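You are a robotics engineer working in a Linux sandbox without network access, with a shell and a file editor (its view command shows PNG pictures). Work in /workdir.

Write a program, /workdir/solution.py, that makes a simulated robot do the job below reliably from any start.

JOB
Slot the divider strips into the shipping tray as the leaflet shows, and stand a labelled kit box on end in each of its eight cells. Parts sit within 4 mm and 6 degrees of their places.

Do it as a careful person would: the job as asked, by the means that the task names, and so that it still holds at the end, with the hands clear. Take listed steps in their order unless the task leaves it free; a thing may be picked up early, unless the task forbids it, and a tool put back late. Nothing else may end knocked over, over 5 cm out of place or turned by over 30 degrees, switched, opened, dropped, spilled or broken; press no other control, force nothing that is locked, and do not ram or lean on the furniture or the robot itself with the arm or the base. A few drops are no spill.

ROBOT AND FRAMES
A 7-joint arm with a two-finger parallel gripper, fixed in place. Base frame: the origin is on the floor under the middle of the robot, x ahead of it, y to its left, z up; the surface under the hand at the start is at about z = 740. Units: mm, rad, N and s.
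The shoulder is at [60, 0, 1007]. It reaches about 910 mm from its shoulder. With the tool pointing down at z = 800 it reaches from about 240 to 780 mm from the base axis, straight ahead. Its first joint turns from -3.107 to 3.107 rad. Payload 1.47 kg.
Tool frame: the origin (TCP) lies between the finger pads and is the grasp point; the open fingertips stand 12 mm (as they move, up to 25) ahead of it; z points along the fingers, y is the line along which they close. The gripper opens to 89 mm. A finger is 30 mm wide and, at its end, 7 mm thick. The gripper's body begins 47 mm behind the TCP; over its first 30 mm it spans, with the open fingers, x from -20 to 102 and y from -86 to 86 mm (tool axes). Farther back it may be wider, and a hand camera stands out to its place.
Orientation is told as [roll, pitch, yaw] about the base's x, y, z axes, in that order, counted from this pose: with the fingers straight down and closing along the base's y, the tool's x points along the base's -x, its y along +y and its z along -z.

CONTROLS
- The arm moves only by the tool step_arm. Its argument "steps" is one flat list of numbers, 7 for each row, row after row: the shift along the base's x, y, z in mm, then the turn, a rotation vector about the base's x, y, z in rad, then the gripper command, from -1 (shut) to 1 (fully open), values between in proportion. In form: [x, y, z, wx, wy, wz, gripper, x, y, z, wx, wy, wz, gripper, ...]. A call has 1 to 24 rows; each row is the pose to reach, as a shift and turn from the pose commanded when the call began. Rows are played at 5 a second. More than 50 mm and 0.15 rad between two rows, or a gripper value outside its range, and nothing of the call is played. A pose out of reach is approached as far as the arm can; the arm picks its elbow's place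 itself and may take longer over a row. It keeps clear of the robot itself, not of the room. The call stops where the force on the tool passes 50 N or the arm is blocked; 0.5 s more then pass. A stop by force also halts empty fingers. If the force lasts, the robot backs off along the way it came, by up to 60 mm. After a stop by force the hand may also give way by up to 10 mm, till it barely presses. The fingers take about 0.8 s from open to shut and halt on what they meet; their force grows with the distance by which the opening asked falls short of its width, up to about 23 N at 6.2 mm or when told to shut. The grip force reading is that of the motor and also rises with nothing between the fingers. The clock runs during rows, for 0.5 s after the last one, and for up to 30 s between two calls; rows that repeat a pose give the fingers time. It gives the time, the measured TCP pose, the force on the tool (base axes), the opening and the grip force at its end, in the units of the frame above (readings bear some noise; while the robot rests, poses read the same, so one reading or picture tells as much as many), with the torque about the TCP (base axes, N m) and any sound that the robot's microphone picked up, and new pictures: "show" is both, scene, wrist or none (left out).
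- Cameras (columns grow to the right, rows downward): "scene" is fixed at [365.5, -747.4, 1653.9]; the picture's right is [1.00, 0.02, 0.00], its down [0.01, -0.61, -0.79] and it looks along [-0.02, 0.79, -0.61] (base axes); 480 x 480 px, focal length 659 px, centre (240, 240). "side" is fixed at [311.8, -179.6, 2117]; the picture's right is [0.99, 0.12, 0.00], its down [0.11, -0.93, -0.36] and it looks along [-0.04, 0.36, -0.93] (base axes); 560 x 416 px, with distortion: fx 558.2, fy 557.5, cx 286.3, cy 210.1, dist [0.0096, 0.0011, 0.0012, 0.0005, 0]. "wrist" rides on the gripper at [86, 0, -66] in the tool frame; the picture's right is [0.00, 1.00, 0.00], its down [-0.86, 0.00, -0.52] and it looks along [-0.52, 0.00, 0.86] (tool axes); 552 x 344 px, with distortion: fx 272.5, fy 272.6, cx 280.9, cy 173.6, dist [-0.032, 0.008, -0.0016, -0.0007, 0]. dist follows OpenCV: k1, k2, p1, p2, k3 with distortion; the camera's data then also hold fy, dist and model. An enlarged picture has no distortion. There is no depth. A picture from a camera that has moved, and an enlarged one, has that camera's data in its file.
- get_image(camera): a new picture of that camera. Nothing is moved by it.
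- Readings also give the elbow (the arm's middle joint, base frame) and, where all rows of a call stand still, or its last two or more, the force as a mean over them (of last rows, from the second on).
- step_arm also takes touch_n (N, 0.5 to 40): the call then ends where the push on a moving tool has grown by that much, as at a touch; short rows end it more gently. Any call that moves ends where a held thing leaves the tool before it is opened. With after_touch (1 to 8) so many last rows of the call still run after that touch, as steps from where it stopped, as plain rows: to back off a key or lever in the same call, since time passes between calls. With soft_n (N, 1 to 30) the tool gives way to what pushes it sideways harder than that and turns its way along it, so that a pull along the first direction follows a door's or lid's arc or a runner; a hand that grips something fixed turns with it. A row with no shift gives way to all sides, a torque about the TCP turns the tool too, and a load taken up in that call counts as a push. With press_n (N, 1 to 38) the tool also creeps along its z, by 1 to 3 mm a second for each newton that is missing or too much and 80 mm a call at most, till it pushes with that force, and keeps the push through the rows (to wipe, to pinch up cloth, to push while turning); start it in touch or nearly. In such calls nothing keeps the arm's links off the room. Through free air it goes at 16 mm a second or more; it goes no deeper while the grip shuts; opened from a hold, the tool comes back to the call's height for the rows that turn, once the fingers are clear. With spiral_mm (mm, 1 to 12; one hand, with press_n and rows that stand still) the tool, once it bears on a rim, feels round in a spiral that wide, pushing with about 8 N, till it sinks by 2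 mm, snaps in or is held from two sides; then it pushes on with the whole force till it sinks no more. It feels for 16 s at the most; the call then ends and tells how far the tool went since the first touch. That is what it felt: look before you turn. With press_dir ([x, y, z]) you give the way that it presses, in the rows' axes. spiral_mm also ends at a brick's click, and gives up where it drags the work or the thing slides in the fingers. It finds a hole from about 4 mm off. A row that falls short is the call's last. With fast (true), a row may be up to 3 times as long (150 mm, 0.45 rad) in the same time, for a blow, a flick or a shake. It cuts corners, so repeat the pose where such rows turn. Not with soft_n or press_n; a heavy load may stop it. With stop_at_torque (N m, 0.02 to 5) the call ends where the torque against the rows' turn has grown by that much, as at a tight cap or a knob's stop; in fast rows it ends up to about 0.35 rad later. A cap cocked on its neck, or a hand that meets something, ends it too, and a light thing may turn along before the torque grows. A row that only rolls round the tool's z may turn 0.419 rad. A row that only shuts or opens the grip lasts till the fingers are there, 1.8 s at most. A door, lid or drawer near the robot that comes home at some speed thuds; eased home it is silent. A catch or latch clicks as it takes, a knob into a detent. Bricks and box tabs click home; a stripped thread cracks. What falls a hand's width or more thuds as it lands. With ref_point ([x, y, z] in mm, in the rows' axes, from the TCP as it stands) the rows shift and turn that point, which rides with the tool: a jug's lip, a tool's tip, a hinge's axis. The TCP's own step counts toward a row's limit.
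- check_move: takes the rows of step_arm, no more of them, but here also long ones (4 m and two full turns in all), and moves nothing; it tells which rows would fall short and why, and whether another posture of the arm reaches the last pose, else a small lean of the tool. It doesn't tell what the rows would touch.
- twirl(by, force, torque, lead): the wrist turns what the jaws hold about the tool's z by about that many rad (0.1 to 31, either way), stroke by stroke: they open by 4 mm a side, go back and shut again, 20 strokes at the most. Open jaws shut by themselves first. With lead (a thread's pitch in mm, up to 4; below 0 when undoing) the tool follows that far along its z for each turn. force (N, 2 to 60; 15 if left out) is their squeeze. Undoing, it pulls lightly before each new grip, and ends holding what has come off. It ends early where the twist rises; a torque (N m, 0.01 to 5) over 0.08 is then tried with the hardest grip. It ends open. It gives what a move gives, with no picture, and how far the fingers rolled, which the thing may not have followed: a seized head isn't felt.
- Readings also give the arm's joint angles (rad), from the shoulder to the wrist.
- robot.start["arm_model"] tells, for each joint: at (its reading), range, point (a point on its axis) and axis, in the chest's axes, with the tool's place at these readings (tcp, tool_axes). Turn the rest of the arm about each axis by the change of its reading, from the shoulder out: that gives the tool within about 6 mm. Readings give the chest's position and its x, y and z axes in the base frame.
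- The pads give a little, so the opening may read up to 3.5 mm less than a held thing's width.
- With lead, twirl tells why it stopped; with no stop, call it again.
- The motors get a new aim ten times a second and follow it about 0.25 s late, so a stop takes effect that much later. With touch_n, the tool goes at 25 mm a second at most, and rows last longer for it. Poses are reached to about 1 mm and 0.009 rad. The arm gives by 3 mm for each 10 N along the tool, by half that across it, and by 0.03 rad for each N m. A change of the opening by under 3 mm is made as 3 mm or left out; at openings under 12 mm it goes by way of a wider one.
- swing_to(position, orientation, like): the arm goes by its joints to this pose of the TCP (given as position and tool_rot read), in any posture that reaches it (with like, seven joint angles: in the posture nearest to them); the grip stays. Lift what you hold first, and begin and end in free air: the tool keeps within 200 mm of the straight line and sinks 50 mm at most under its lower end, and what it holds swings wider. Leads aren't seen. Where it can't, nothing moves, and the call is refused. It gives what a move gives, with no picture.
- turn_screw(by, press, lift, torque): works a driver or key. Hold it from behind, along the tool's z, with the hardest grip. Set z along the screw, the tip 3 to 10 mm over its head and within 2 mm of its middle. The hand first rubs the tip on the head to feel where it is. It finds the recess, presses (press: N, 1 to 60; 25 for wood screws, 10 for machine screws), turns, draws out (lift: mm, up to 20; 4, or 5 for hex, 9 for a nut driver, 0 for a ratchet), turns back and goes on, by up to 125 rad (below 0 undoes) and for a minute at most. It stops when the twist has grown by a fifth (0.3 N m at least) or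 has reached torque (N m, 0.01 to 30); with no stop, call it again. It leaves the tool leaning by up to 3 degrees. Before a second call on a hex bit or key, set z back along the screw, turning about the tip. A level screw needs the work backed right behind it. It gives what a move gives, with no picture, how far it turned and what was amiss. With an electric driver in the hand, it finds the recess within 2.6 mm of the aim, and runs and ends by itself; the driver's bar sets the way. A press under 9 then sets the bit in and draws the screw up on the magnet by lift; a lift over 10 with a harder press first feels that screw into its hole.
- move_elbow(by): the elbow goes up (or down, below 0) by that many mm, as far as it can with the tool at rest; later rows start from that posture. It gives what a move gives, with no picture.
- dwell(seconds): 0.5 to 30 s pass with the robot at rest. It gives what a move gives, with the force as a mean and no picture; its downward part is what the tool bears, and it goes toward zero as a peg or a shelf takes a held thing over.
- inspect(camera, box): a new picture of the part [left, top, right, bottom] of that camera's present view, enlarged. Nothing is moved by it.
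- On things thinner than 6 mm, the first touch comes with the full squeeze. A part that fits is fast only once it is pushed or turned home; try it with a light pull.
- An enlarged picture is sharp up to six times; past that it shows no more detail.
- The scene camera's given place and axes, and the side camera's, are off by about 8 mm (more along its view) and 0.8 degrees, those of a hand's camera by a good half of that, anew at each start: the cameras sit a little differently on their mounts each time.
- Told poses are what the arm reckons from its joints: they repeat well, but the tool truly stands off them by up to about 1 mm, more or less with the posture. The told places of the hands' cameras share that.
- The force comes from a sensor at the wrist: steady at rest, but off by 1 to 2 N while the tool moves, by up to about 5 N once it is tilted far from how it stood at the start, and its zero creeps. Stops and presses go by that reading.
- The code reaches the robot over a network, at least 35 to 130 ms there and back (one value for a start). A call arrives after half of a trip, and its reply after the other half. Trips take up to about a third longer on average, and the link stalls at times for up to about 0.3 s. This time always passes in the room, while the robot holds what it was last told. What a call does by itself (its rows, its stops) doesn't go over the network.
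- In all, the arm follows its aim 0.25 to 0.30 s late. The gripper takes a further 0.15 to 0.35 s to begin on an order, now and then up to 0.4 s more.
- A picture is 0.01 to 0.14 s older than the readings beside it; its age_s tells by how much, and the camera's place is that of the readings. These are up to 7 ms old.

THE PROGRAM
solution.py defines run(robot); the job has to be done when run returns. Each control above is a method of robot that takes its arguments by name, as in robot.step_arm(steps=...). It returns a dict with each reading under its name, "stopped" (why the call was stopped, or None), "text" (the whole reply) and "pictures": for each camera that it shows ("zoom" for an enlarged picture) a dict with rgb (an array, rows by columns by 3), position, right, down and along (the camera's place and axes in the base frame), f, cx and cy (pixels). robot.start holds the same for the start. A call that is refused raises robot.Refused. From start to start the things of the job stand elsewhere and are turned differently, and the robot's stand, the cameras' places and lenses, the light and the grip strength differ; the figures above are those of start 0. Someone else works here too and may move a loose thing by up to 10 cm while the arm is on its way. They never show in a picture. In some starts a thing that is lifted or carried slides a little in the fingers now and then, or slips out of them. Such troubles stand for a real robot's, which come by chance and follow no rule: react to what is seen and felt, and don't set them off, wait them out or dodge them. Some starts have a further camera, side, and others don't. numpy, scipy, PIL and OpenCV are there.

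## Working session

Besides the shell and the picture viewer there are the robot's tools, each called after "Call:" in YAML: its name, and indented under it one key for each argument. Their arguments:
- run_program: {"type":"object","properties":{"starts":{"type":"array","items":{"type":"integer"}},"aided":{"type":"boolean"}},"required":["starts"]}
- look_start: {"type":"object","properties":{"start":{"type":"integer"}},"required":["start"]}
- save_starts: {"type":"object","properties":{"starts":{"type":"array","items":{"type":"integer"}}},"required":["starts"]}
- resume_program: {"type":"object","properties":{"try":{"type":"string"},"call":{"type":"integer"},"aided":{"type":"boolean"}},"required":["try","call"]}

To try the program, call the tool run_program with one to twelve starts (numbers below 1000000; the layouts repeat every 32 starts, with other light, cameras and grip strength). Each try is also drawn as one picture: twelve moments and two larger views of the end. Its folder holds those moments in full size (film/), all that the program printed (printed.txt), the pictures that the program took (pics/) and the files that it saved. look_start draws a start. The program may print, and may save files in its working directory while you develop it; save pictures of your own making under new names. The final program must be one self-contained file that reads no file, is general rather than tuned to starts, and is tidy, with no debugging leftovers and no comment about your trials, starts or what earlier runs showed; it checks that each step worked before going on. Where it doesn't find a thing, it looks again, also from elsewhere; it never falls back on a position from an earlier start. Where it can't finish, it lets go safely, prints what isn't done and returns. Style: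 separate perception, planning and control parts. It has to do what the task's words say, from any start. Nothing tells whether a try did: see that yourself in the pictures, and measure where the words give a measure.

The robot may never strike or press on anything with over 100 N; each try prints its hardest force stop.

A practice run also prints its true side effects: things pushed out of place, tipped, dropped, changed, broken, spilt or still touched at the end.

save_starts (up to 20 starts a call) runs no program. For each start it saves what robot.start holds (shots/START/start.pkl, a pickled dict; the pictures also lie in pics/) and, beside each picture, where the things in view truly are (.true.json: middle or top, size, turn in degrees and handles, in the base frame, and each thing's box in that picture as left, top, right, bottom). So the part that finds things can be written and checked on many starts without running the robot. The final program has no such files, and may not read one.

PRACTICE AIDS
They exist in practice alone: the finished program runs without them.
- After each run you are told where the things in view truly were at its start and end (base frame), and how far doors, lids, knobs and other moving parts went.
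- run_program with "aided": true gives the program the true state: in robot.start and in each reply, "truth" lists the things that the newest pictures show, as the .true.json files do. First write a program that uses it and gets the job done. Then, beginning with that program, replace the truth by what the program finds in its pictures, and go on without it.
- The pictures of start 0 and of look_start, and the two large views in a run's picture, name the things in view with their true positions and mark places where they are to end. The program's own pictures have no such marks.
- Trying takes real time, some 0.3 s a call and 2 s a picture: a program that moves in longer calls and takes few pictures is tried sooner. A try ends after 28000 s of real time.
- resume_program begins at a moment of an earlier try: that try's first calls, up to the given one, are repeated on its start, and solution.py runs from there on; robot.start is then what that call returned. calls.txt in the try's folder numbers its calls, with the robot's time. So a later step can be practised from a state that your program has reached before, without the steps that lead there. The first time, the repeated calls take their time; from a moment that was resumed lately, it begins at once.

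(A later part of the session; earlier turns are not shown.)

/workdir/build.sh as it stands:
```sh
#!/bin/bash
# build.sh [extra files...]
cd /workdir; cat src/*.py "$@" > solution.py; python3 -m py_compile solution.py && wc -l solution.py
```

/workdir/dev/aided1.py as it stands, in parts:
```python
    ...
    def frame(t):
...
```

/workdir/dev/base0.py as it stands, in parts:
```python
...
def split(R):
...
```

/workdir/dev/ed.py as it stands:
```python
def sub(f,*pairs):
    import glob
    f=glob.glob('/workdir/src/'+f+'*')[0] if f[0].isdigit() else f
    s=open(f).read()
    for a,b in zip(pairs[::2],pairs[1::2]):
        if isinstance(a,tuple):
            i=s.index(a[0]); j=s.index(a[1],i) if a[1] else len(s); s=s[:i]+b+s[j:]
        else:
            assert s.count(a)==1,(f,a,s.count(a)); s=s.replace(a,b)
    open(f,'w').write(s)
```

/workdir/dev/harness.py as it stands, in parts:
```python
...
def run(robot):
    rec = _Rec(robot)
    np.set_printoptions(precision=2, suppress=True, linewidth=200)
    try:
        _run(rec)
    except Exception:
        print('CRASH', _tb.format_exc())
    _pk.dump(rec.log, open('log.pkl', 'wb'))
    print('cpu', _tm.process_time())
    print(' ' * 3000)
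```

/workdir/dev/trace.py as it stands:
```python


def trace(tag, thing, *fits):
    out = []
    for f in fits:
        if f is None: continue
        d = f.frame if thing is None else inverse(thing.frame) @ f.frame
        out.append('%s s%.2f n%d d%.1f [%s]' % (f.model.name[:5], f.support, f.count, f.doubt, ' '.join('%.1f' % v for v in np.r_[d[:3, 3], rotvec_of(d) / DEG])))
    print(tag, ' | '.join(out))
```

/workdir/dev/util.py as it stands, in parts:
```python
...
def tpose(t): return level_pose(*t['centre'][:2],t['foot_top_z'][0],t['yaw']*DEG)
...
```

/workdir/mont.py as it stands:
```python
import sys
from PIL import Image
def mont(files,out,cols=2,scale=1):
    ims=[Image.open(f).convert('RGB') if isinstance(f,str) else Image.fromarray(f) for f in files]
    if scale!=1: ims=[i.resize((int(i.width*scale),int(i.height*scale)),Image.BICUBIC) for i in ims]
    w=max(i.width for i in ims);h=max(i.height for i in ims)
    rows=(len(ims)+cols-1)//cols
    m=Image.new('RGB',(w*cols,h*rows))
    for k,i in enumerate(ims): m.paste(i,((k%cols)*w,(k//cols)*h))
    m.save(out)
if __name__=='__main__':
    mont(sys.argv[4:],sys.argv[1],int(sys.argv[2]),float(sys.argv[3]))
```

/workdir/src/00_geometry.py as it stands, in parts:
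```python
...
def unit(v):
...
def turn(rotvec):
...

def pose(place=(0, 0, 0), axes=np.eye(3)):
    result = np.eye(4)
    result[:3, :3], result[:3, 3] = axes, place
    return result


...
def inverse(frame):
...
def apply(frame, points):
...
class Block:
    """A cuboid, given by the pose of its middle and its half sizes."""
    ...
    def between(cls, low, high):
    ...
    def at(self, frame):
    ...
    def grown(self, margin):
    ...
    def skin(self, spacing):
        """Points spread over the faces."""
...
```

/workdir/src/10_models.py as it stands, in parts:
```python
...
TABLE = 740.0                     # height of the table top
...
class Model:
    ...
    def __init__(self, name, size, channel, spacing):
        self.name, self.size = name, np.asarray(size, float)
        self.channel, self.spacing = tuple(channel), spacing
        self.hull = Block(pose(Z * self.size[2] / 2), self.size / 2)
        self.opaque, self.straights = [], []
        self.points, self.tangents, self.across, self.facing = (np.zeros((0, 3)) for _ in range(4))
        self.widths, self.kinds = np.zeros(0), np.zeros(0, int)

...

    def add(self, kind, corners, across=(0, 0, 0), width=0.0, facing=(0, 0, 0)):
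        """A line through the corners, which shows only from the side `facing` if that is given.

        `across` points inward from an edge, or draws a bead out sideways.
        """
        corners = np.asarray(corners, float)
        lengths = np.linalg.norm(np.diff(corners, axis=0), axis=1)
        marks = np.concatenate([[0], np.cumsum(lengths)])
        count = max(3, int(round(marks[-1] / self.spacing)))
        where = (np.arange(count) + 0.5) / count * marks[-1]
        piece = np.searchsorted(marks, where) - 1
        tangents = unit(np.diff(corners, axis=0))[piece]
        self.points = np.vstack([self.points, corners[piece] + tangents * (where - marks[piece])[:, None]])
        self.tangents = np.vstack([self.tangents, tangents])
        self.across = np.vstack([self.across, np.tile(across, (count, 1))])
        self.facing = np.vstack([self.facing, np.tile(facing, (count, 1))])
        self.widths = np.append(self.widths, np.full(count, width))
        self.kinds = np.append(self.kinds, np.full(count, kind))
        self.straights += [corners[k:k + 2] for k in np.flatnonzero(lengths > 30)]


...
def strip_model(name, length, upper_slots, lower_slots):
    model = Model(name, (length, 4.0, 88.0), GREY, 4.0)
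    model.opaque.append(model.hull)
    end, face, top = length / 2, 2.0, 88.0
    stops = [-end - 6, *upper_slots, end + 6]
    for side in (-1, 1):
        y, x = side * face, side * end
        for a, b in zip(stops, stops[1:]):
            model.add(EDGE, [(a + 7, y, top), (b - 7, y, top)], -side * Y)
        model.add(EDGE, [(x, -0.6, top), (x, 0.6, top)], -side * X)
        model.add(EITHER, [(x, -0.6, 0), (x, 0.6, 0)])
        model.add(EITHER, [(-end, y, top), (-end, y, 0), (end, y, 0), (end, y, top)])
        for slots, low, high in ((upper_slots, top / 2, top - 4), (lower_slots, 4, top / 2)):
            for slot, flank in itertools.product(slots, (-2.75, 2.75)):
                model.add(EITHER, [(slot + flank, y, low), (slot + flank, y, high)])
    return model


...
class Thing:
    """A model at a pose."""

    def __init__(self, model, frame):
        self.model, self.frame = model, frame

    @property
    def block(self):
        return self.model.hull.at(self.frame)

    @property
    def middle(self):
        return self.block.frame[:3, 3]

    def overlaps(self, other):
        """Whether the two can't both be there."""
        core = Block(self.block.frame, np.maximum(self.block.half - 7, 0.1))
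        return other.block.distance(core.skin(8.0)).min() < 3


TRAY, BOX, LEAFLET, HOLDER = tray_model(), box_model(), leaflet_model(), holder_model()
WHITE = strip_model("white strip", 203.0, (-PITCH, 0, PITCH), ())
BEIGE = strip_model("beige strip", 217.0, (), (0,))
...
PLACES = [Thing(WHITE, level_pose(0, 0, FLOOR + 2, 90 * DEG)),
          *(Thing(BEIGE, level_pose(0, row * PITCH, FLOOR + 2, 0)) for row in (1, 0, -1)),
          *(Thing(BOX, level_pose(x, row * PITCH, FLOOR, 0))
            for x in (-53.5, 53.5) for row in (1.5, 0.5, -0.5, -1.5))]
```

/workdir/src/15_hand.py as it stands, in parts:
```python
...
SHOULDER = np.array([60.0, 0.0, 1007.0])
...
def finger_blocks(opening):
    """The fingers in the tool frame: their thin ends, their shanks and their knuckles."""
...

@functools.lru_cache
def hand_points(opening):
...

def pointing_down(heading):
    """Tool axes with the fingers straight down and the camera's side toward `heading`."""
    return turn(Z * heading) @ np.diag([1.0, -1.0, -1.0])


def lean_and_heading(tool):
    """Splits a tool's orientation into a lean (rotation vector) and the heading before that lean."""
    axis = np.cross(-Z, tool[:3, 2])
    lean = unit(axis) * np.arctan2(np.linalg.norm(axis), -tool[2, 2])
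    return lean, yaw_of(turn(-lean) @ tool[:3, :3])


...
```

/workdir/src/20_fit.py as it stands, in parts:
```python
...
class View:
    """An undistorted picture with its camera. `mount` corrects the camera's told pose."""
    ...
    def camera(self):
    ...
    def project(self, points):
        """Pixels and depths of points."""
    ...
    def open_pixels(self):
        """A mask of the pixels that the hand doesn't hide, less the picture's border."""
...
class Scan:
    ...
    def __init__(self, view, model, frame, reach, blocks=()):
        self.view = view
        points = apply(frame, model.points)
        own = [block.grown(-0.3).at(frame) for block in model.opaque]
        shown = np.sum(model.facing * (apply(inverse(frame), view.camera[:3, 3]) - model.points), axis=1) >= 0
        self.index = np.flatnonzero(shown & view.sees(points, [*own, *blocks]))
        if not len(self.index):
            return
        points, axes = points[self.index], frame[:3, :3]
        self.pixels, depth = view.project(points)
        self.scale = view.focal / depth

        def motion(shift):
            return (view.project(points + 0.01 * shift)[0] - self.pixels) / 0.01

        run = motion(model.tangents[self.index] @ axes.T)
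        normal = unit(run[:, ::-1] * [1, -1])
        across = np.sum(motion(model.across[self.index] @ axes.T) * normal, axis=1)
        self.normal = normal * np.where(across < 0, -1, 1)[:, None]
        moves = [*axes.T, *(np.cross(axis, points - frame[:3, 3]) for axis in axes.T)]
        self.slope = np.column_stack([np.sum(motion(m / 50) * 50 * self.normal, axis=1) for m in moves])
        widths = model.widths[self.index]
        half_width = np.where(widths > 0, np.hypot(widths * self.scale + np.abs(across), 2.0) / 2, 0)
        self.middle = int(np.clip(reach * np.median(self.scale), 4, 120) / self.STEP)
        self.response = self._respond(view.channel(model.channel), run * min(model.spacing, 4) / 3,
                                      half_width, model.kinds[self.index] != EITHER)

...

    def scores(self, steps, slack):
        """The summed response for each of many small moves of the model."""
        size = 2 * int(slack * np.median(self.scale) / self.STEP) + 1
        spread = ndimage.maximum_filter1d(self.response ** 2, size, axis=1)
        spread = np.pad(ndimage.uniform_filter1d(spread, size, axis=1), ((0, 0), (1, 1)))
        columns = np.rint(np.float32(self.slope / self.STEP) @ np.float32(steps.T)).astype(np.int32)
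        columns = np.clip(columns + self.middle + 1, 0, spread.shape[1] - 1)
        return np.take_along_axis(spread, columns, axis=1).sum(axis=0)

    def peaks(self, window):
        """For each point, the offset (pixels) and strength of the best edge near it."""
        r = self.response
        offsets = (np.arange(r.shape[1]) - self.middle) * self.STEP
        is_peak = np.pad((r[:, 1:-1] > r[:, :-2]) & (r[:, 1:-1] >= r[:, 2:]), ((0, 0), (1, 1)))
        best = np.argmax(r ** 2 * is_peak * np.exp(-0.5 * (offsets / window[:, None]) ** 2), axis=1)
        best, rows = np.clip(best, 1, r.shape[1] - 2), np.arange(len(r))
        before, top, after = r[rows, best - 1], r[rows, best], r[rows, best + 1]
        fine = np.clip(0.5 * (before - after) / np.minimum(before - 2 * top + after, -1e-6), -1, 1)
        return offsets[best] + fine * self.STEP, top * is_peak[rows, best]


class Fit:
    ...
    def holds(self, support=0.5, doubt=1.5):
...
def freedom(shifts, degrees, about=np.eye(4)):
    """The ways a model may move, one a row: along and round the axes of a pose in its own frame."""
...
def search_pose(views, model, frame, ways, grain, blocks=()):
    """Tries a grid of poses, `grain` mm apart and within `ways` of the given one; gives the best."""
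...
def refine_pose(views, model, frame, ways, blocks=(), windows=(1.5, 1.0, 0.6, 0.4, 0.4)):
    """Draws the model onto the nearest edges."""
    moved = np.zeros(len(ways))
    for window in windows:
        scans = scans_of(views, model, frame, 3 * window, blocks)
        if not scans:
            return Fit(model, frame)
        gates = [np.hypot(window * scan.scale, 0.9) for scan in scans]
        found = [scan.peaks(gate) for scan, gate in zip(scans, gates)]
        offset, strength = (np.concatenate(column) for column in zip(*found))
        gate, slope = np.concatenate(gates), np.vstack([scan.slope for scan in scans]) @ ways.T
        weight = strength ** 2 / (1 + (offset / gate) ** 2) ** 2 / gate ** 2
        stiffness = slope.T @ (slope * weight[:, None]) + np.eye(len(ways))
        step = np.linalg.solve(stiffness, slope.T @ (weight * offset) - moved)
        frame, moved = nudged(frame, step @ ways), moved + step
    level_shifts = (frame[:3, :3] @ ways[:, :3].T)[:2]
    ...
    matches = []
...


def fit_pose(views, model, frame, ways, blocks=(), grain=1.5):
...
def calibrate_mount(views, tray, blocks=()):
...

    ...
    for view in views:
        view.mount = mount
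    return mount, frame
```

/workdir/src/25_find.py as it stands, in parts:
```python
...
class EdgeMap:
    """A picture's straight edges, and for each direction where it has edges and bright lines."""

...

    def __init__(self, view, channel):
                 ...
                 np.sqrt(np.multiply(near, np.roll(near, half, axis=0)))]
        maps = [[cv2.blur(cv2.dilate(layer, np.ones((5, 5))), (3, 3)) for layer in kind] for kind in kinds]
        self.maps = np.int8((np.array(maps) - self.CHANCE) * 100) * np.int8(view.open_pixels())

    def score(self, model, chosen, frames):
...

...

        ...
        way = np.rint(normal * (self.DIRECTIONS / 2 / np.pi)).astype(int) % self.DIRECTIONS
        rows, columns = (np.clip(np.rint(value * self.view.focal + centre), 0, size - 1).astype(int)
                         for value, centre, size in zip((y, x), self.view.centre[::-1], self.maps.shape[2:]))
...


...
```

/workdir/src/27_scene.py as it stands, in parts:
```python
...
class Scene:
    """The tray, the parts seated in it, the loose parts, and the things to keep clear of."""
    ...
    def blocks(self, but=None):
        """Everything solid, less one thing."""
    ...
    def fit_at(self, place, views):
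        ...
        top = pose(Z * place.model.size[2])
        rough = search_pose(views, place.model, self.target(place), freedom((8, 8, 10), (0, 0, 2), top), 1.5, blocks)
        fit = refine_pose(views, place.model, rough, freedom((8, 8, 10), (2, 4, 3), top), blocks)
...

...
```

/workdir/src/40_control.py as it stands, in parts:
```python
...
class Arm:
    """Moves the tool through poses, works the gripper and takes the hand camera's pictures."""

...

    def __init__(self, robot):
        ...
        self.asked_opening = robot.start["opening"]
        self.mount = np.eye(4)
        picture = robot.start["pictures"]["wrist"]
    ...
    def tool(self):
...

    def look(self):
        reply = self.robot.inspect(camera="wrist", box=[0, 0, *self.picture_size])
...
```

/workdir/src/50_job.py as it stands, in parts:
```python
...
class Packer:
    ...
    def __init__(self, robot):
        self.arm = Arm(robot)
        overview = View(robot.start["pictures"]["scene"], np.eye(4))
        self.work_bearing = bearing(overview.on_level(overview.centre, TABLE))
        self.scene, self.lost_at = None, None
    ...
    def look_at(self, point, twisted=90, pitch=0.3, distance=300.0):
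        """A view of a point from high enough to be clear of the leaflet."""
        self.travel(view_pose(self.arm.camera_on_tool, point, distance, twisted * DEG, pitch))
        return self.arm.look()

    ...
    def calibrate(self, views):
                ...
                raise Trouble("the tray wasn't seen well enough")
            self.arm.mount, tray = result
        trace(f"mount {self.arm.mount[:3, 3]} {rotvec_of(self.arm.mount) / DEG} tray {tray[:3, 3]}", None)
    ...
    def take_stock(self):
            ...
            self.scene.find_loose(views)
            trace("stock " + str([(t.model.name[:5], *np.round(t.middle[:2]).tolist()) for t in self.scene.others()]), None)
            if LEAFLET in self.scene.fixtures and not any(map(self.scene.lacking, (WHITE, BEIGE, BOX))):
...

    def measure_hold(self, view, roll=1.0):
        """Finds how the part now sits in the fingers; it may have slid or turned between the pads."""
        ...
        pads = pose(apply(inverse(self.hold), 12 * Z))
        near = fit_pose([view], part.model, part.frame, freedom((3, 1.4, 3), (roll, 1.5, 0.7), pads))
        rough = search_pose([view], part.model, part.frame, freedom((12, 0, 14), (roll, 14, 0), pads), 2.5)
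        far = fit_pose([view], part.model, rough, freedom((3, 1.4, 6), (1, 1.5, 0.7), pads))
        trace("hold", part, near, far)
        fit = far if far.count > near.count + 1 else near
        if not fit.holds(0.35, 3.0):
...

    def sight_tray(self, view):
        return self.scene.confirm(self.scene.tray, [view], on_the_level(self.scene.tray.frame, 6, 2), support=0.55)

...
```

View /workdir/viz/a.png

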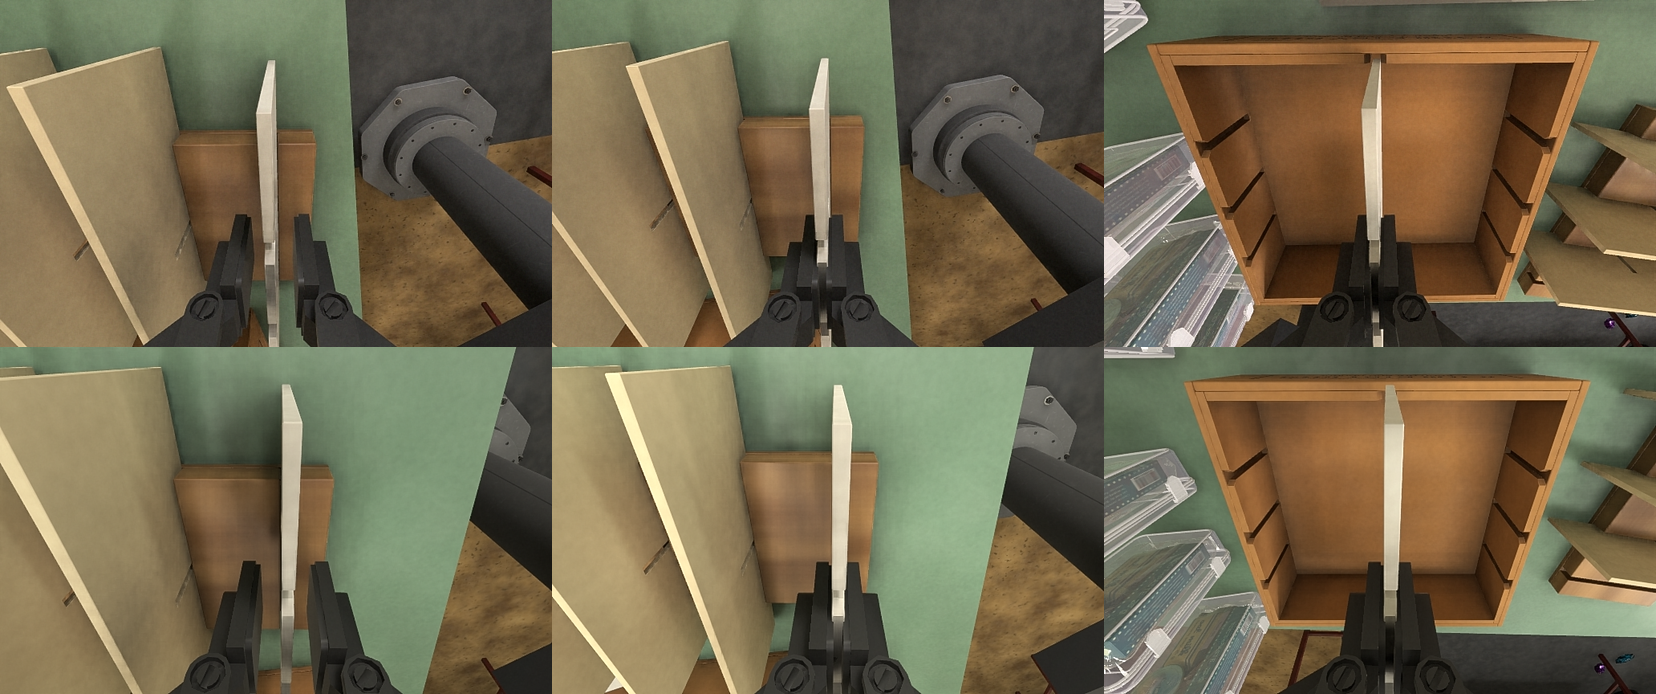

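```bash
cd /workdir && cat > /tmp/a.py <<'EOF'
exec(open('/workdir/dev/util.py').read())
ims=[]
for d in sorted(glob.glob('/workdir/shots/*'),key=lambda d:int(d.split('/')[-1])):
    s=pickle.load(open(d+'/start.pkl','rb'))
    p=s['pictures']['scene']; q=s['pictures'].get('side')
    print(d.split('/')[-1],np.round(p['position']),np.round(p['along'],2),p['f'],p['rgb'].shape,'dist' in p, np.round(q['position']) if q else '')
    ims.append(np.asarray(p['rgb']).astype(np.uint8))
mont(ims[:12],'/workdir/viz/a.png',4,0.75)
EOF
python3 /tmp/a.py
```

```text
0 [ 366. -747. 1654.] [-0.02  0.79 -0.61] 659.4 (480, 480, 3) False [ 312. -180. 2117.]
1 [ 620. -134. 1681.] [-0.27  0.51 -0.82] 497.2 (480, 480, 3) False [ -67.  164. 2144.]
2 [-894.  628. 2031.] [ 0.72 -0.14 -0.68] 659.4 (480, 480, 3) False [ 154.  193. 1838.]
3 [ 599. -465. 1528.] [-0.18  0.72 -0.67] 420.8 (480, 480, 3) False [ 150. -128. 2140.]
4 [ 589. -285. 1623.] [-0.18  0.57 -0.8 ] 452.2 (480, 480, 3) False [ 619.  415. 1816.]
5 [ 608. -291. 1626.] [-0.21  0.55 -0.81] 458.0 (480, 480, 3) False [ 274.  -96. 2133.]
6 [ 760. -439. 1548.] [-0.22  0.7  -0.68] 597.5 (480, 480, 3) False [ 279.   43. 1838.]
7 [-329.  554. 1409.] [ 0.79 -0.21 -0.58] 486.3 (480, 480, 3) False [ 273.  -49. 1817.]
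8 [ 855. -925. 1982.] [-0.24  0.72 -0.65] 659.4 (480, 480, 3) False [ 356.  364. 1836.]
9 [ 414. -654. 1855.] [ 0.04  0.67 -0.74] 659.4 (480, 480, 3) False [ 568.   86. 1853.]
10 [ 627. -488. 1952.] [-0.1   0.59 -0.8 ] 659.4 (480, 480, 3) False [ 362.   50. 1839.]
11 [ 445. -286. 1660.] [-0.06  0.56 -0.83] 492.1 (480, 480, 3) False [ 357.  377. 1834.]
12 [  414. -1638.  1983.] [-0.02  0.87 -0.49] 659.4 (480, 480, 3) False [ 266.    1. 1814.]
13 [ 641. -483. 1505.] [-0.18  0.71 -0.68] 425.5 (480, 480, 3) False [ 352.  442. 1820.]
14 [ 423. -313. 1566.] [-0.09  0.64 -0.77] 488.6 (480, 480, 3) False [ 180.  -94. 2106.]
15 [-202.  461. 1672.] [ 0.52 -0.15 -0.84] 437.5 (480, 480, 3) False [ 341.  -67. 1818.]
16 [-303.  499. 1462.] [ 0.77 -0.1  -0.63] 567.0 (480, 480, 3) False [ 254.   16. 1806.]
17 [ 773. -371. 1440.] [-0.37  0.66 -0.66] 489.4 (480, 480, 3) False [ 434.  360. 1804.]
18 [ 702. -365. 1501.] [-0.37  0.64 -0.68] 487.9 (480, 480, 3) False [ 252.   46. 1825.]
19 [ 556. -598. 1862.] [-0.08  0.67 -0.73] 659.4 (480, 480, 3) False [ 291.  -41. 1806.]
```

View /workdir/viz/a.png

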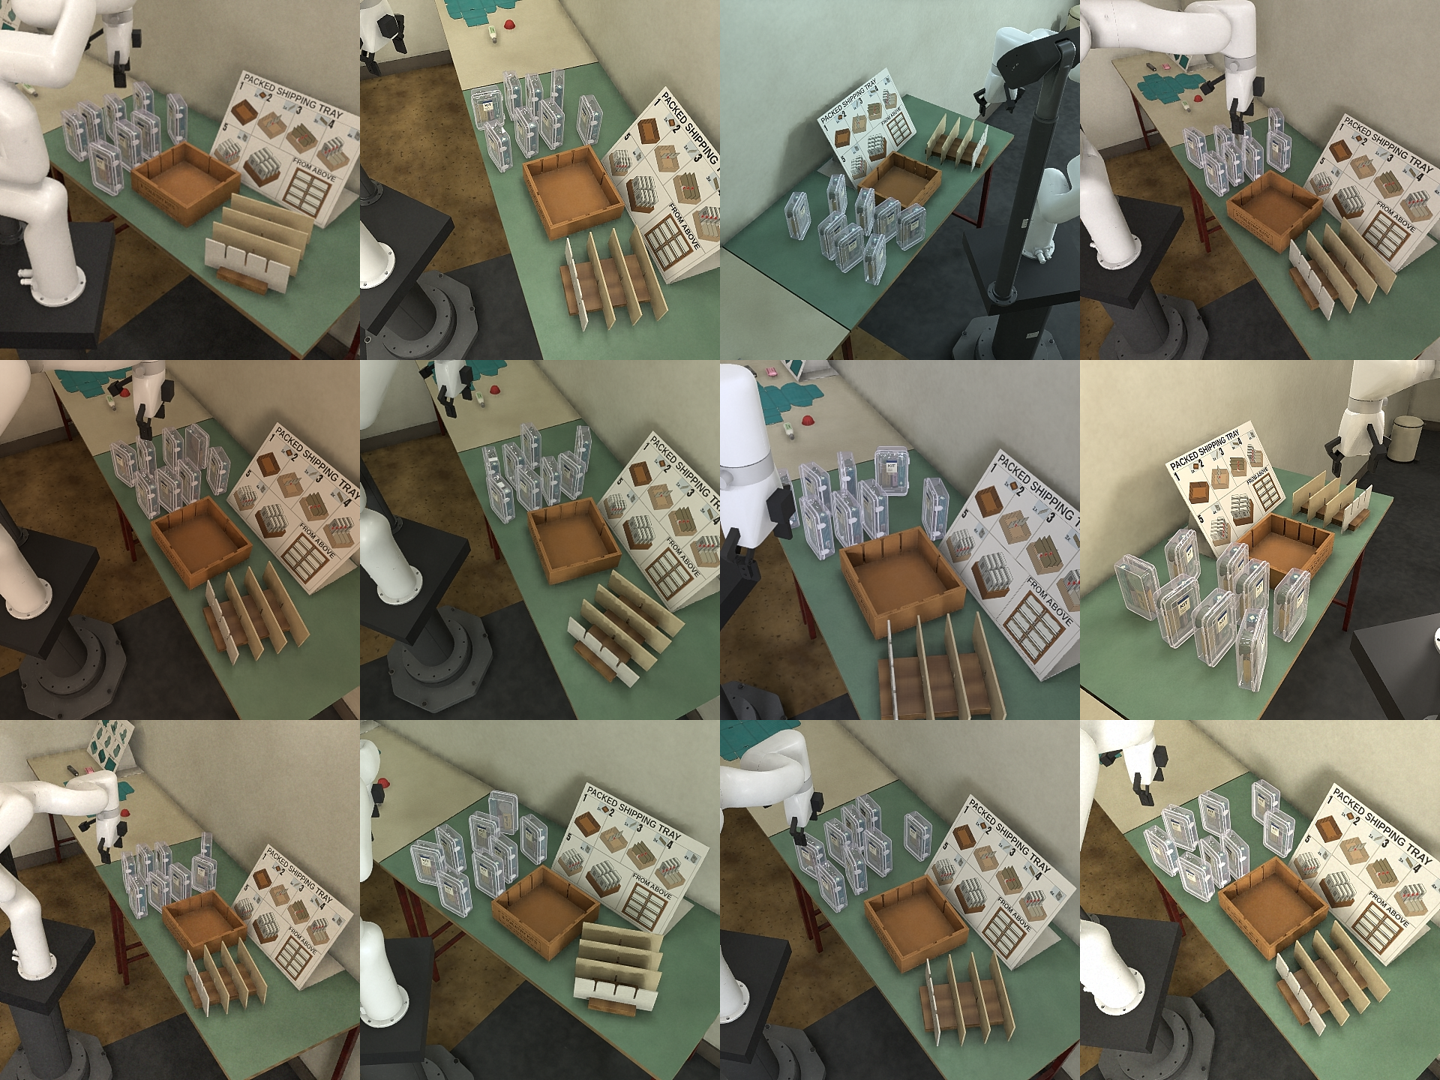

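```bash
cd /workdir && sed -n '418,446p' runs/009_start5/printed.txt | cut -c1-150; echo; sed -n '358,371p' runs/009_start6/printed.txt | cut -c1-150; echo; sed -n '66,77p' runs/009_start3/printed.txt | cut -c1-150; for s in 4 5 6 7 8; do grep -B1 -E "^(--- place|DONE|Looking)" runs/009_start$s/printed.txt | grep "^at place" | awk '{print $(NF-8),$(NF-5),$(NF-4),$(NF-3)}' | tr '\n' ';'; echo; done
```

```text
  #342 t621 [397.0, 665.0, 895.7] [-0.002, -0.281, 1.967] [0.5, 0.6, 0.5] 57.7 
confirm kit b s0.80 n202 d0.5 [-0.1 -0.2 0.4 0.1 0.0 0.1]
  #344 t623 [396.8, 664.7, 895.8] [0.0, -0.278, 1.965] [-0.2, 0.6, 0.4] 42.0 
  #345 t625 [396.6, 665.1, 907.2] [0.0, -0.278, 1.965] [0.5, 0.6, -1.0] 42.0 
hold kit b s0.81 n205 d0.5 [0.3 -0.5 0.5 -0.3 0.1 -0.0] | kit b s0.81 n205 d0.5 [0.3 -0.5 0.5 -0.3 0.1 -0.0]
  #347 t628 [394.1, 658.5, 1084.6] [-0.152, -0.4, 2.016] [0.2, 0.6, -1.0] 42.0 
  #348 t633 [447.2, 220.9, 1087.3] [-0.007, -0.281, 2.209] [0.3, 0.8, -0.9] 42.0 
  #349 t635 [448.7, 221.5, 1072.2] [-0.004, -0.272, 2.21] [0.2, 0.6, -0.9] 42.0 
hold kit b s0.76 n192 d0.7 [-0.3 0.1 0.2 -0.0 0.1 -0.1] | kit b s0.76 n192 d0.7 [-0.3 0.1 0.2 -0.0 0.1 -0.1]
confirm tray s0.00 n0 dinf [0.0 0.0 0.0 0.0 0.0 0.0]
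  #351 t637 [448.8, 220.9, 1139.7] [-0.004, -0.272, 2.21] [0.3, 0.5, -0.8] 42.0 
  #352 t639 [516.5, 256.0, 1140.3] [0.0, 0.002, 2.213] [0.7, 0.1, -1.9] 42.0 
  #354 t643 [530.0, 354.2, 1140.0] [0.0, -0.002, -2.496] [0.9, 0.2, -1.7] 42.0 
  #356 t647 [432.1, 367.6, 1139.8] [0.005, -0.003, -0.925] [1.0, -0.1, -2.0] 42.0 
find tray tray s0.78 n130 d0.3 [0.0 0.4 0.0 0.0 0.0 -0.1]
find tray tray s0.78 n130 d0.3 [0.0 0.4 0.0 0.0 0.0 -0.1]
find tray tray s0.78 n130 d0.3 [0.0 0.4 0.0 0.0 0.0 -0.1]
find tray tray s0.78 n130 d0.3 [0.0 0.4 0.0 0.0 0.0 -0.1]
find tray tray s0.32 n64 d0.5 [-7.8 6.6 0.0 0.0 0.0 89.8]
find tray tray s0.80 n133 d0.3 [-0.0 0.4 0.0 0.0 0.0 -0.1]
Looking again: the tray isn't where it was.
  #358 t653 [367.8, 502.0, 1008.3] [-0.009, -0.263, -0.758] [1.1, -0.1, -2.4] 42.0 
  #359 t655 [367.7, 500.5, 909.5] [-0.007, -0.285, -0.75] [1.0, -0.1, -2.4] 42.0 
hold kit b s0.63 n159 d0.6 [-0.1 0.1 -0.5 0.1 0.1 -0.1] | kit b s0.63 n158 d0.6 [-0.1 0.1 -0.5 0.1 0.1 -0.1]
  #361 t657 [367.1, 501.7, 900.9] [-0.002, -0.267, -0.761] [1.3, -0.2, -2.9] 42.0 
  #362 t659 [367.9, 502.0, 895.5] [-0.003, -0.277, -0.761] [1.0, 0.0, -0.8] 42.0 row 4: the force on the tool changed by as much a
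  #363 t660 [367.9, 502.0, 895.5] [-0.003, -0.277, -0.761] [1.1, -0.1, -0.9] 51.1 
  #364 t661 [367.9, 502.0, 895.5] [-0.003, -0.277, -0.761] [1.1, 0.3, -1.1] 56.3 
  #365 t664 [367.8, 501.7, 930.7] [-0.003, -0.277, -0.759] [1.0, -0.2, -1.0] 56.3 

  #290 t522 [591.4, 233.1, 995.6] [-0.004, 0.003, 2.322] [0.5, -0.3, -1.6] 42.1 
  #291 t523 [591.9, 233.8, 995.7] [-0.004, 0.003, 2.313] [0.4, -0.3, -1.4] 42.1 
  #292 t525 [590.9, 233.5, 996.3] [-0.003, 0.003, 2.321] [0.4, -0.2, -1.5] 42.1 
  #293 t527 [592.0, 233.8, 995.3] [-0.003, 0.003, 2.321] [0.3, -0.2, -1.5] 42.1 
  #294 t528 [592.1, 233.9, 995.9] [-0.003, 0.004, 2.313] [0.4, -0.3, -1.4] 42.1 
  #295 t532 [590.8, 234.2, 911.2] [-0.007, -0.004, 2.321] [0.5, -0.3, -1.5] 42.1 
left 10.4 
  #296 t534 [590.9, 234.1, 912.4] [-0.007, -0.004, 2.321] [0.3, -0.5, 0.2] 47.2 
  #297 t536 [590.6, 234.0, 946.9] [-0.007, -0.004, 2.321] [0.4, -0.2, -0.4] 47.6 
  #298 t538 [590.2, 234.0, 1001.9] [-0.005, -0.005, 2.322] [0.4, -0.4, -0.1] 88.9 
  #300 t540 [539.6, 186.3, 1011.4] [-0.005, -0.005, 2.322] [0.3, -0.3, 0.0] 88.9 
confirm tray s0.71 n476 d0.1 [0.1 0.3 0.0 0.0 0.0 -0.0]
at place kit b s0.73 n370 d0.5 [-3.3 0.2 -0.8 -0.1 -0.3 0.0]
Looking again: the kit box doesn't sit in its place.

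  #46 t102 [495.3, 278.7, 895.0] [-0.004, 0.0, -2.074] [0.2, -0.5, -0.2] 3.9 
  #47 t103 [496.4, 277.8, 895.0] [-0.004, 0.0, -2.074] [0.1, -0.1, -0.3] 3.9 
  #48 t107 [496.3, 277.7, 829.6] [0.004, 0.007, -2.065] [-0.3, -0.7, 0.5] 3.9 row 2: the force on the tool changed by as much a
left 2.8 
  #49 t108 [496.3, 277.7, 829.6] [0.004, 0.007, -2.065] [0.1, -0.2, -0.3] 16.0 
  #50 t110 [496.3, 277.8, 865.1] [0.004, 0.007, -2.065] [-0.1, -0.2, -0.6] 16.0 
  #51 t112 [495.6, 277.8, 974.5] [0.002, 0.005, -2.064] [0.3, -0.2, -0.3] 88.8 
  #53 t114 [434.0, 311.5, 984.8] [0.002, 0.005, -2.063] [-0.1, -0.4, -0.4] 88.8 
confirm tray s0.90 n701 d0.1 [1.4 -0.2 0.0 0.0 0.0 0.4]
at place white s0.79 n432 d0.3 [6.3 0.6 3.1 0.3 1.0 -0.1]
Looking again: the white strip doesn't sit in its place.
  #55 t117 [434.2, 310.7, 1110.1] [0.002, 0.005, -2.064] [0.2, -0.3, -0.3] 88.8 
s0.96 [-0.1 0.1 -0.7;s0.99 [1.1 0.2 1.2;s0.97 [0.3 0.4 0.6;s0.95 [0.7 0.2 1.1;s0.73 [-2.3 -0.4 0.5;s0.72 [-2.3 0.1 -0.1;s0.73 [2.4 -0.8 -0.0;s0.71 [-2.0 0.7 0.6;s0.80 [0.2 1.5 1.0;s0.79 [1.1 0.4 0.7;s0.78 [-0.6 2.0 1.2;s0.79 [2.2 -0.5 0.5;
s0.96 [-0.2 0.3 1.2;s0.96 [0.6 0.3 0.8;s0.96 [0.5 -0.1 1.2;s0.93 [0.5 -0.0 0.9;s0.66 [-1.5 -1.0 0.2;s0.69 [-2.1 0.2 0.6;s0.70 [-0.0 -0.7 0.1;s0.71 [2.6 -1.6 0.4;s0.74 [-0.9 0.0 -0.1;s0.71 [0.3 0.5 0.2;s0.75 [1.2 1.6 0.2;s0.76 [0.5 -0.1 0.2;
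s0.97 [-0.3 -0.8 0.3;s0.95 [1.2 -1.0 1.2;s0.95 [0.4 -0.6 1.1;s0.86 [0.2 -1.8 0.5;s0.75 [-0.4 -0.0 1.2;s0.76 [-2.4 0.3 0.3;s0.78 [-2.3 -0.8 0.3;s0.75 [-2.3 -0.4 1.0;s0.79 [1.1 -0.0 0.7;s0.73 [-3.3 0.2 -0.8;s0.76 [0.8 -0.4 0.6;s0.76 [1.4 -0.4 0.1;
s1.00 [0.7 0.0 0.5;s1.00 [0.4 0.5 0.5;s0.99 [1.0 0.1 0.2;s0.96 [1.2 0.5 1.0;s0.79 [-1.3 1.0 1.0;s0.78 [-3.0 1.8 1.3;s0.76 [-0.6 0.2 0.1;s0.78 [-2.5 1.1 1.4;s0.77 [-1.1 0.7 0.2;s0.76 [-0.1 0.4 0.6;s0.75 [0.8 0.1 0.4;s0.76 [0.4 0.4 0.7;
s0.77 [-0.4 -0.2 0.5;s0.75 [-2.9 1.1 0.3;s0.75 [-1.6 0.9 0.5;s0.72 [-3.3 2.3 0.1;s0.78 [-0.7 0.6 0.6;s0.78 [-0.5 0.6 0.5;s0.79 [1.6 2.2 0.2;s0.81 [0.7 -1.0 0.6;
```

```bash
cd /workdir && cat > dev/final.py <<'EOF'
exec(open('/workdir/dev/util.py').read())
def plainlog(d): return pickle.load(open(f'/workdir/runs/{d}/log.pkl','rb'))
if __name__=='__main__':
  for d in sys.argv[1:]:
    log=plainlog(d)
    T=[r['truth'] for n,k,r in log if r.get('truth')][-1]
    if d==sys.argv[1]: print(T[0]); print(T[-1]); print([t for t in T if 'box' in t['name']][0])
    tr=[t for t in T if 'tray' in t['name']][0]; F=tpose(tr)
    print(d,' '.join('(%.1f %.1f %.1f)'%tuple(apply(inverse(F),t['centre'])) for t in T if 'box' in t['name'] or 'divider' in t['name']))
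EOF
python3 dev/final.py 009_start{4,5,6,7,8}
```

```text
{'name': 'shipping tray', 'centre': [472.0, 318.0, 775.0], 'size': [230.0, 216.0, 70.0], 'yaw': -42.0, 'tilt': 0, 'foot_top_z': [740.0, 810.0]}
{'name': 'strip holder', 'centre': [665.0, 122.0, 751.0], 'size': [120.0, 230.0, 22.0], 'yaw': -55.0, 'tilt': 0, 'foot_top_z': [740.0, 762.0]}
{'name': 'labelled kit box', 'centre': [448.0, 374.0, 820.0], 'size': [98.0, 42.0, 150.0], 'yaw': -42.0, 'tilt': 0, 'foot_top_z': [745.0, 895.0]}
009_start4 (0.7 0.7 51.0) (0.5 50.2 51.0) (0.0 0.0 51.0) (0.2 -49.6 51.0) (-55.3 25.6 80.0) (-54.8 75.8 80.0) (53.6 76.5 80.0) (51.9 -23.3 80.0) (-50.9 -25.7 80.0) (-55.5 -72.9 80.0) (53.1 26.3 80.0) (54.8 -75.8 80.0)
009_start5 (0.6 0.8 51.0) (1.5 50.2 51.0) (0.6 0.8 51.0) (1.3 -49.8 51.0) (-53.4 75.3 80.0) (-52.9 -25.3 80.0) (53.8 74.7 80.0) (54.3 25.5 80.0) (-54.3 25.9 80.0) (-50.8 -75.7 80.0) (54.7 -23.7 80.0) (54.8 -75.1 80.0)
009_start6 (-0.7 0.7 51.0) (-0.3 49.5 51.0) (0.0 -0.0 51.0) (-0.4 -50.2 51.0) (-52.8 73.9 80.0) (-55.0 -26.7 80.0) (54.7 74.8 80.0) (54.0 -25.7 80.0) (-55.3 24.2 80.0) (-55.4 -75.5 80.0) (50.1 24.4 80.0) (55.0 -75.9 80.0)
009_start7 (-0.0 -0.0 51.0) (0.4 50.2 51.0) (-0.0 -0.0 51.0) (0.3 -49.5 51.0) (-53.6 76.0 80.0) (-54.3 -24.5 80.0) (-56.2 -73.4 80.0) (53.2 -25.0 80.0) (-55.4 27.1 80.0) (52.6 75.4 80.0) (52.2 25.2 80.0) (52.9 -75.3 80.0)
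009_start8 (-0.6 0.8 51.0) (0.4 49.8 51.0) (-0.6 0.8 51.0) (-1.0 -49.0 51.0) (-52.7 75.6 80.0) (-54.2 -23.3 80.0) (52.7 75.5 80.0) (54.9 -23.1 80.0) (-55.8 27.5 80.0) (-57.2 -71.3 80.0) (53.1 26.3 80.0) (53.3 -76.4 80.0)
```

View /workdir/runs/009_start7/film.png

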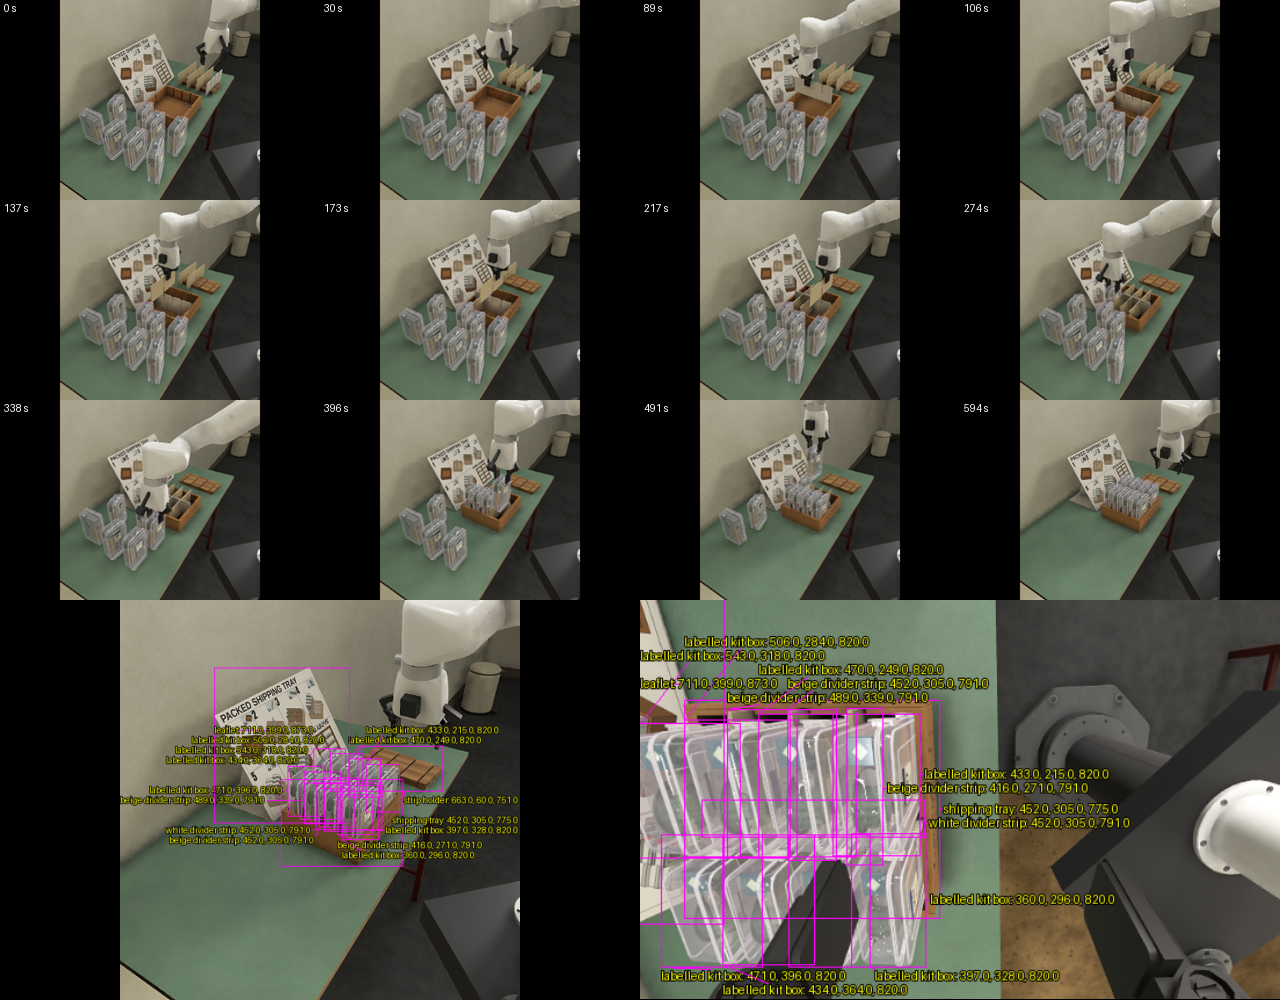

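```bash
cd /workdir && cat > /tmp/e.py <<'EOF'
exec(open('/workdir/dev/ed.py').read())
sub('10',"self.widths, self.kinds = np.zeros(0), np.zeros(0, int)","self.widths, self.weights, self.kinds = np.zeros(0), np.zeros(0), np.zeros(0, int)",
"width=0.0, facing=(0, 0, 0)):","width=0.0, facing=(0, 0, 0), weight=1.0):",
"""        self.kinds = np.append(""","""        self.weights = np.append(self.weights, np.full(count, weight))
        self.kinds = np.append(""",
"(x, 0.6, top)], -side * X)","(x, 0.6, top)], -side * X, weight=5.0)",
"(x, 0.6, 0)])","(x, 0.6, 0)], weight=5.0)")
sub('15',("@functools.lru_cache","def pointing_down"),'''def body_blocks(opening):
    """The fingers' links, the gripper's body, the camera and the wrist, in the tool frame."""
    links = opening / 2 + 42
    return [Block.between((-20, -links, -110), (20, links, -47)), Block.between((-40, -65, -175), (40, 65, -77)),
            Block.between((20, -48, -110), (108, 48, -47)), Block.between((-50, -50, -300), (50, 50, -175))]


@functools.lru_cache
def hand_points(opening):
    return np.vstack([block.skin(7.0) for block in finger_blocks(opening)]
                     + [block.skin(16.0) for block in body_blocks(opening)])


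def arm_blocks(tool, elbow):
    """The column, the upper arm and the forearm, roughly."""
    joints = [np.r_[SHOULDER[:2], TABLE], SHOULDER, np.asarray(elbow), apply(tool, -247 * Z)]
    return [Block(pose((a + b) / 2, turn(swing_between(Z, b - a))), (65, 65, np.linalg.norm(b - a) / 2 + 50))
            for a, b in zip(joints, joints[1:])]


''',
"""    axis = np.cross(-Z, tool[:3, 2])
    lean = unit(axis) * np.arctan2(np.linalg.norm(axis), -tool[2, 2])
""","""    lean = swing_between(-Z, tool[:3, 2])
""")
sub('00',"def pose(place",'''def swing_between(a, b):
    """The least turn (rotation vector) that takes one direction to another."""
    axis = np.cross(a, b)
    return unit(axis) * np.arctan2(np.linalg.norm(axis), a @ b)


def pose(place''')
sub('20',"""        widths = model.widths[self.index]
""","""        widths, self.weights = model.widths[self.index], np.float32(model.weights[self.index])
""",
("        columns = np.rint(np.float32(self.slope","    def peaks"),"""        totals = []
        for some in np.array_split(np.float32(steps), len(steps) // 2000 + 1):
            columns = np.rint(np.float32(self.slope / self.STEP) @ some.T).astype(np.int32)
            columns = np.clip(columns + self.middle + 1, 0, spread.shape[1] - 1)
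            totals.append(self.weights @ np.take_along_axis(spread, columns, axis=1))
        return np.concatenate(totals)

""",
"weight = strength ** 2 / (1 +","weight = np.concatenate([scan.weights for scan in scans])\n        weight = weight * strength ** 2 / (1 +",
'''    return mount, frame


''','''    return mount, frame


def calibrate_fixed(view, tray, blocks):
    """The move that takes a fixed camera from its told pose to its true one, or None; from its view of the tray."""
    rough = search_pose([view], tray.model, tray.frame, freedom((70, 70, 0), (0, 0, 2), pose(
        axes=tray.frame[:3, :3].T @ view.camera[:3, :3])), 2.5, blocks)
    ways = freedom((8, 8, 14), (1, 1, 1), inverse(rough) @ view.camera)
    fit = refine_pose([view], tray.model, rough, ways, blocks, (3.0, 2.0, 1.5, 1.0, 0.6, 0.4, 0.4))
    trace("fixed camera", tray, fit)
    return tray.frame @ inverse(fit.frame) @ view.camera @ inverse(view.told) if fit.holds(0.5, 3.0) else None


''')
sub('25',("        maps = [[cv2.blur","    def score"),"""        shown = view.open_pixels()[::2, ::2]
        self.maps = np.array([[np.int8((cv2.blur(cv2.dilate(layer, np.ones((5, 5))), (3, 3))[::2, ::2] - self.CHANCE)
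                                       * 100 * shown) for layer in kind] for kind in kinds])

""",
"np.rint(value * self.view.focal + centre)","np.rint((value * self.view.focal + centre) / 2)",
"and for each direction where it has edges and bright lines.","and for each direction a half-size map of its edges and bright lines.")
sub('40',("        self.mount = np.eye(4)","    @property\n    def tool"),"\n",
'works the gripper and takes the hand camera\'s pictures','and works the gripper',
"through poses, and","through poses and",
("    def look(self):",None),'''
class Cameras:
    """Takes views with the hand's camera and with the fixed one."""

    def __init__(self, robot, arm):
        self.robot, self.arm = robot, arm
        self.mount = np.eye(4)   # how the hand's camera sits, from its told pose
        self.offset = None       # the move from the fixed camera's told pose to its true one, once known
        self.first = {name: View(robot.start["pictures"][name], np.eye(4)) for name in ("wrist", "scene")}
        self.on_tool = inverse(arm.tool) @ self.first["wrist"].told

    def near(self):
        reply = self.robot.inspect(camera="wrist", box=[0, 0, *self.first["wrist"].rgb.shape[1::-1]])
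        fingers = [block.grown(0.5).at(self.arm.tool) for block in finger_blocks(self.arm.opening + 2)]
        return View(reply["pictures"]["zoom"], self.mount, fingers)

    def afar(self, point, span=380.0):
        """An enlarged view from the fixed camera, `span` mm wide round a point."""
        arm, whole = self.arm, self.first["scene"]
        offset = np.eye(4) if self.offset is None else self.offset
        pixel, depth = whole.project(apply(inverse(offset), point))
        size = np.array(whole.rgb.shape[1::-1])
        half = int(min(span * whole.focal / depth, *size) / 2)
        middle = np.clip(pixel.astype(int), half, size - half)
        reply = self.robot.inspect(camera="scene", box=np.r_[middle - half, middle + half].tolist())
        hand = [block.at(arm.tool) for block in finger_blocks(arm.opening) + body_blocks(arm.opening)]
        view = View(reply["pictures"]["zoom"], np.eye(4), hand + arm_blocks(arm.tool, arm.reading["elbow"]))
        view.mount = inverse(view.told) @ offset @ view.told
        return view

    def both(self, point):
        """The hand's view and, if the fixed camera's pose is known well, its view of a point."""
        return [self.near()] + ([] if self.offset is None else [self.afar(point)])


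''')
s=open('/workdir/src/50_job.py').read()
s=s.replace("self.arm.look()","self.cameras.near()").replace("arm.look()","self.cameras.near()").replace("self.arm.camera_on_tool","self.cameras.on_tool").replace("self.arm.mount","self.cameras.mount")
open('/workdir/src/50_job.py','w').write(s)
sub('50',"""        overview = View(robot.start["pictures"]["scene"], np.eye(4))
""","""        self.cameras = Cameras(robot, self.arm)
        overview = self.cameras.first["scene"]
""",
"""            trace("stock " ""","""            if self.cameras.offset is None:
                view = self.cameras.afar(self.scene.tray.middle, 440.0)
                self.cameras.offset = calibrate_fixed(view, self.scene.tray, self.scene.blocks(but=self.scene.tray))
                trace(f"offset {None if self.cameras.offset is None else self.cameras.offset.tolist()}", None)
            trace("stock " """,
"self.measure_hold(self.cameras.near(), roll=4 +","self.measure_hold(self.cameras.both(part.middle), roll=4 +",
"self.measure_hold(self.cameras.near(), roll=4.0)","self.measure_hold(self.cameras.both(spot[:3, 3] + 75 * Z), roll=4.0)",
"def measure_hold(self, view,","def measure_hold(self, views,",
"near = fit_pose([view]","near = fit_pose(views","rough = search_pose([view]","rough = search_pose(views","far = fit_pose([view]","far = fit_pose(views",
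"far.count > near.count + 1","far.count > 1.05 * near.count",
"def sight_tray(self, view):","def sight_tray(self, views):","self.scene.tray, [view], on","self.scene.tray, views, on",
"""            view = self.cameras.near()
            self.measure_hold(view)
            if not self.sight_tray(view):""","""            views = self.cameras.both((self.scene.tray.middle + self.arm.tool[:3, 3] - 50 * Z) / 2)
            self.measure_hold(views)
            if not self.sight_tray(views):""")
EOF
python3 /tmp/e.py && cat > dev/stop.py <<'EOF'


del PLACES[6:]
Scene.lacking = lambda self, model: {WHITE: 1, BEIGE: 3, BOX: 8}[model] - sum(thing.model is model for thing in (*self.seated, *self.loose))
EOF
sed -i "s/    print('cpu', _tm.process_time())/    import resource; print('cpu', _tm.process_time(), 'MB', resource.getrusage(0).ru_maxrss \/\/ 1024)/" dev/harness.py
./build.sh dev/trace.py dev/stop.py dev/harness.py
```

```text
1535 solution.py
```

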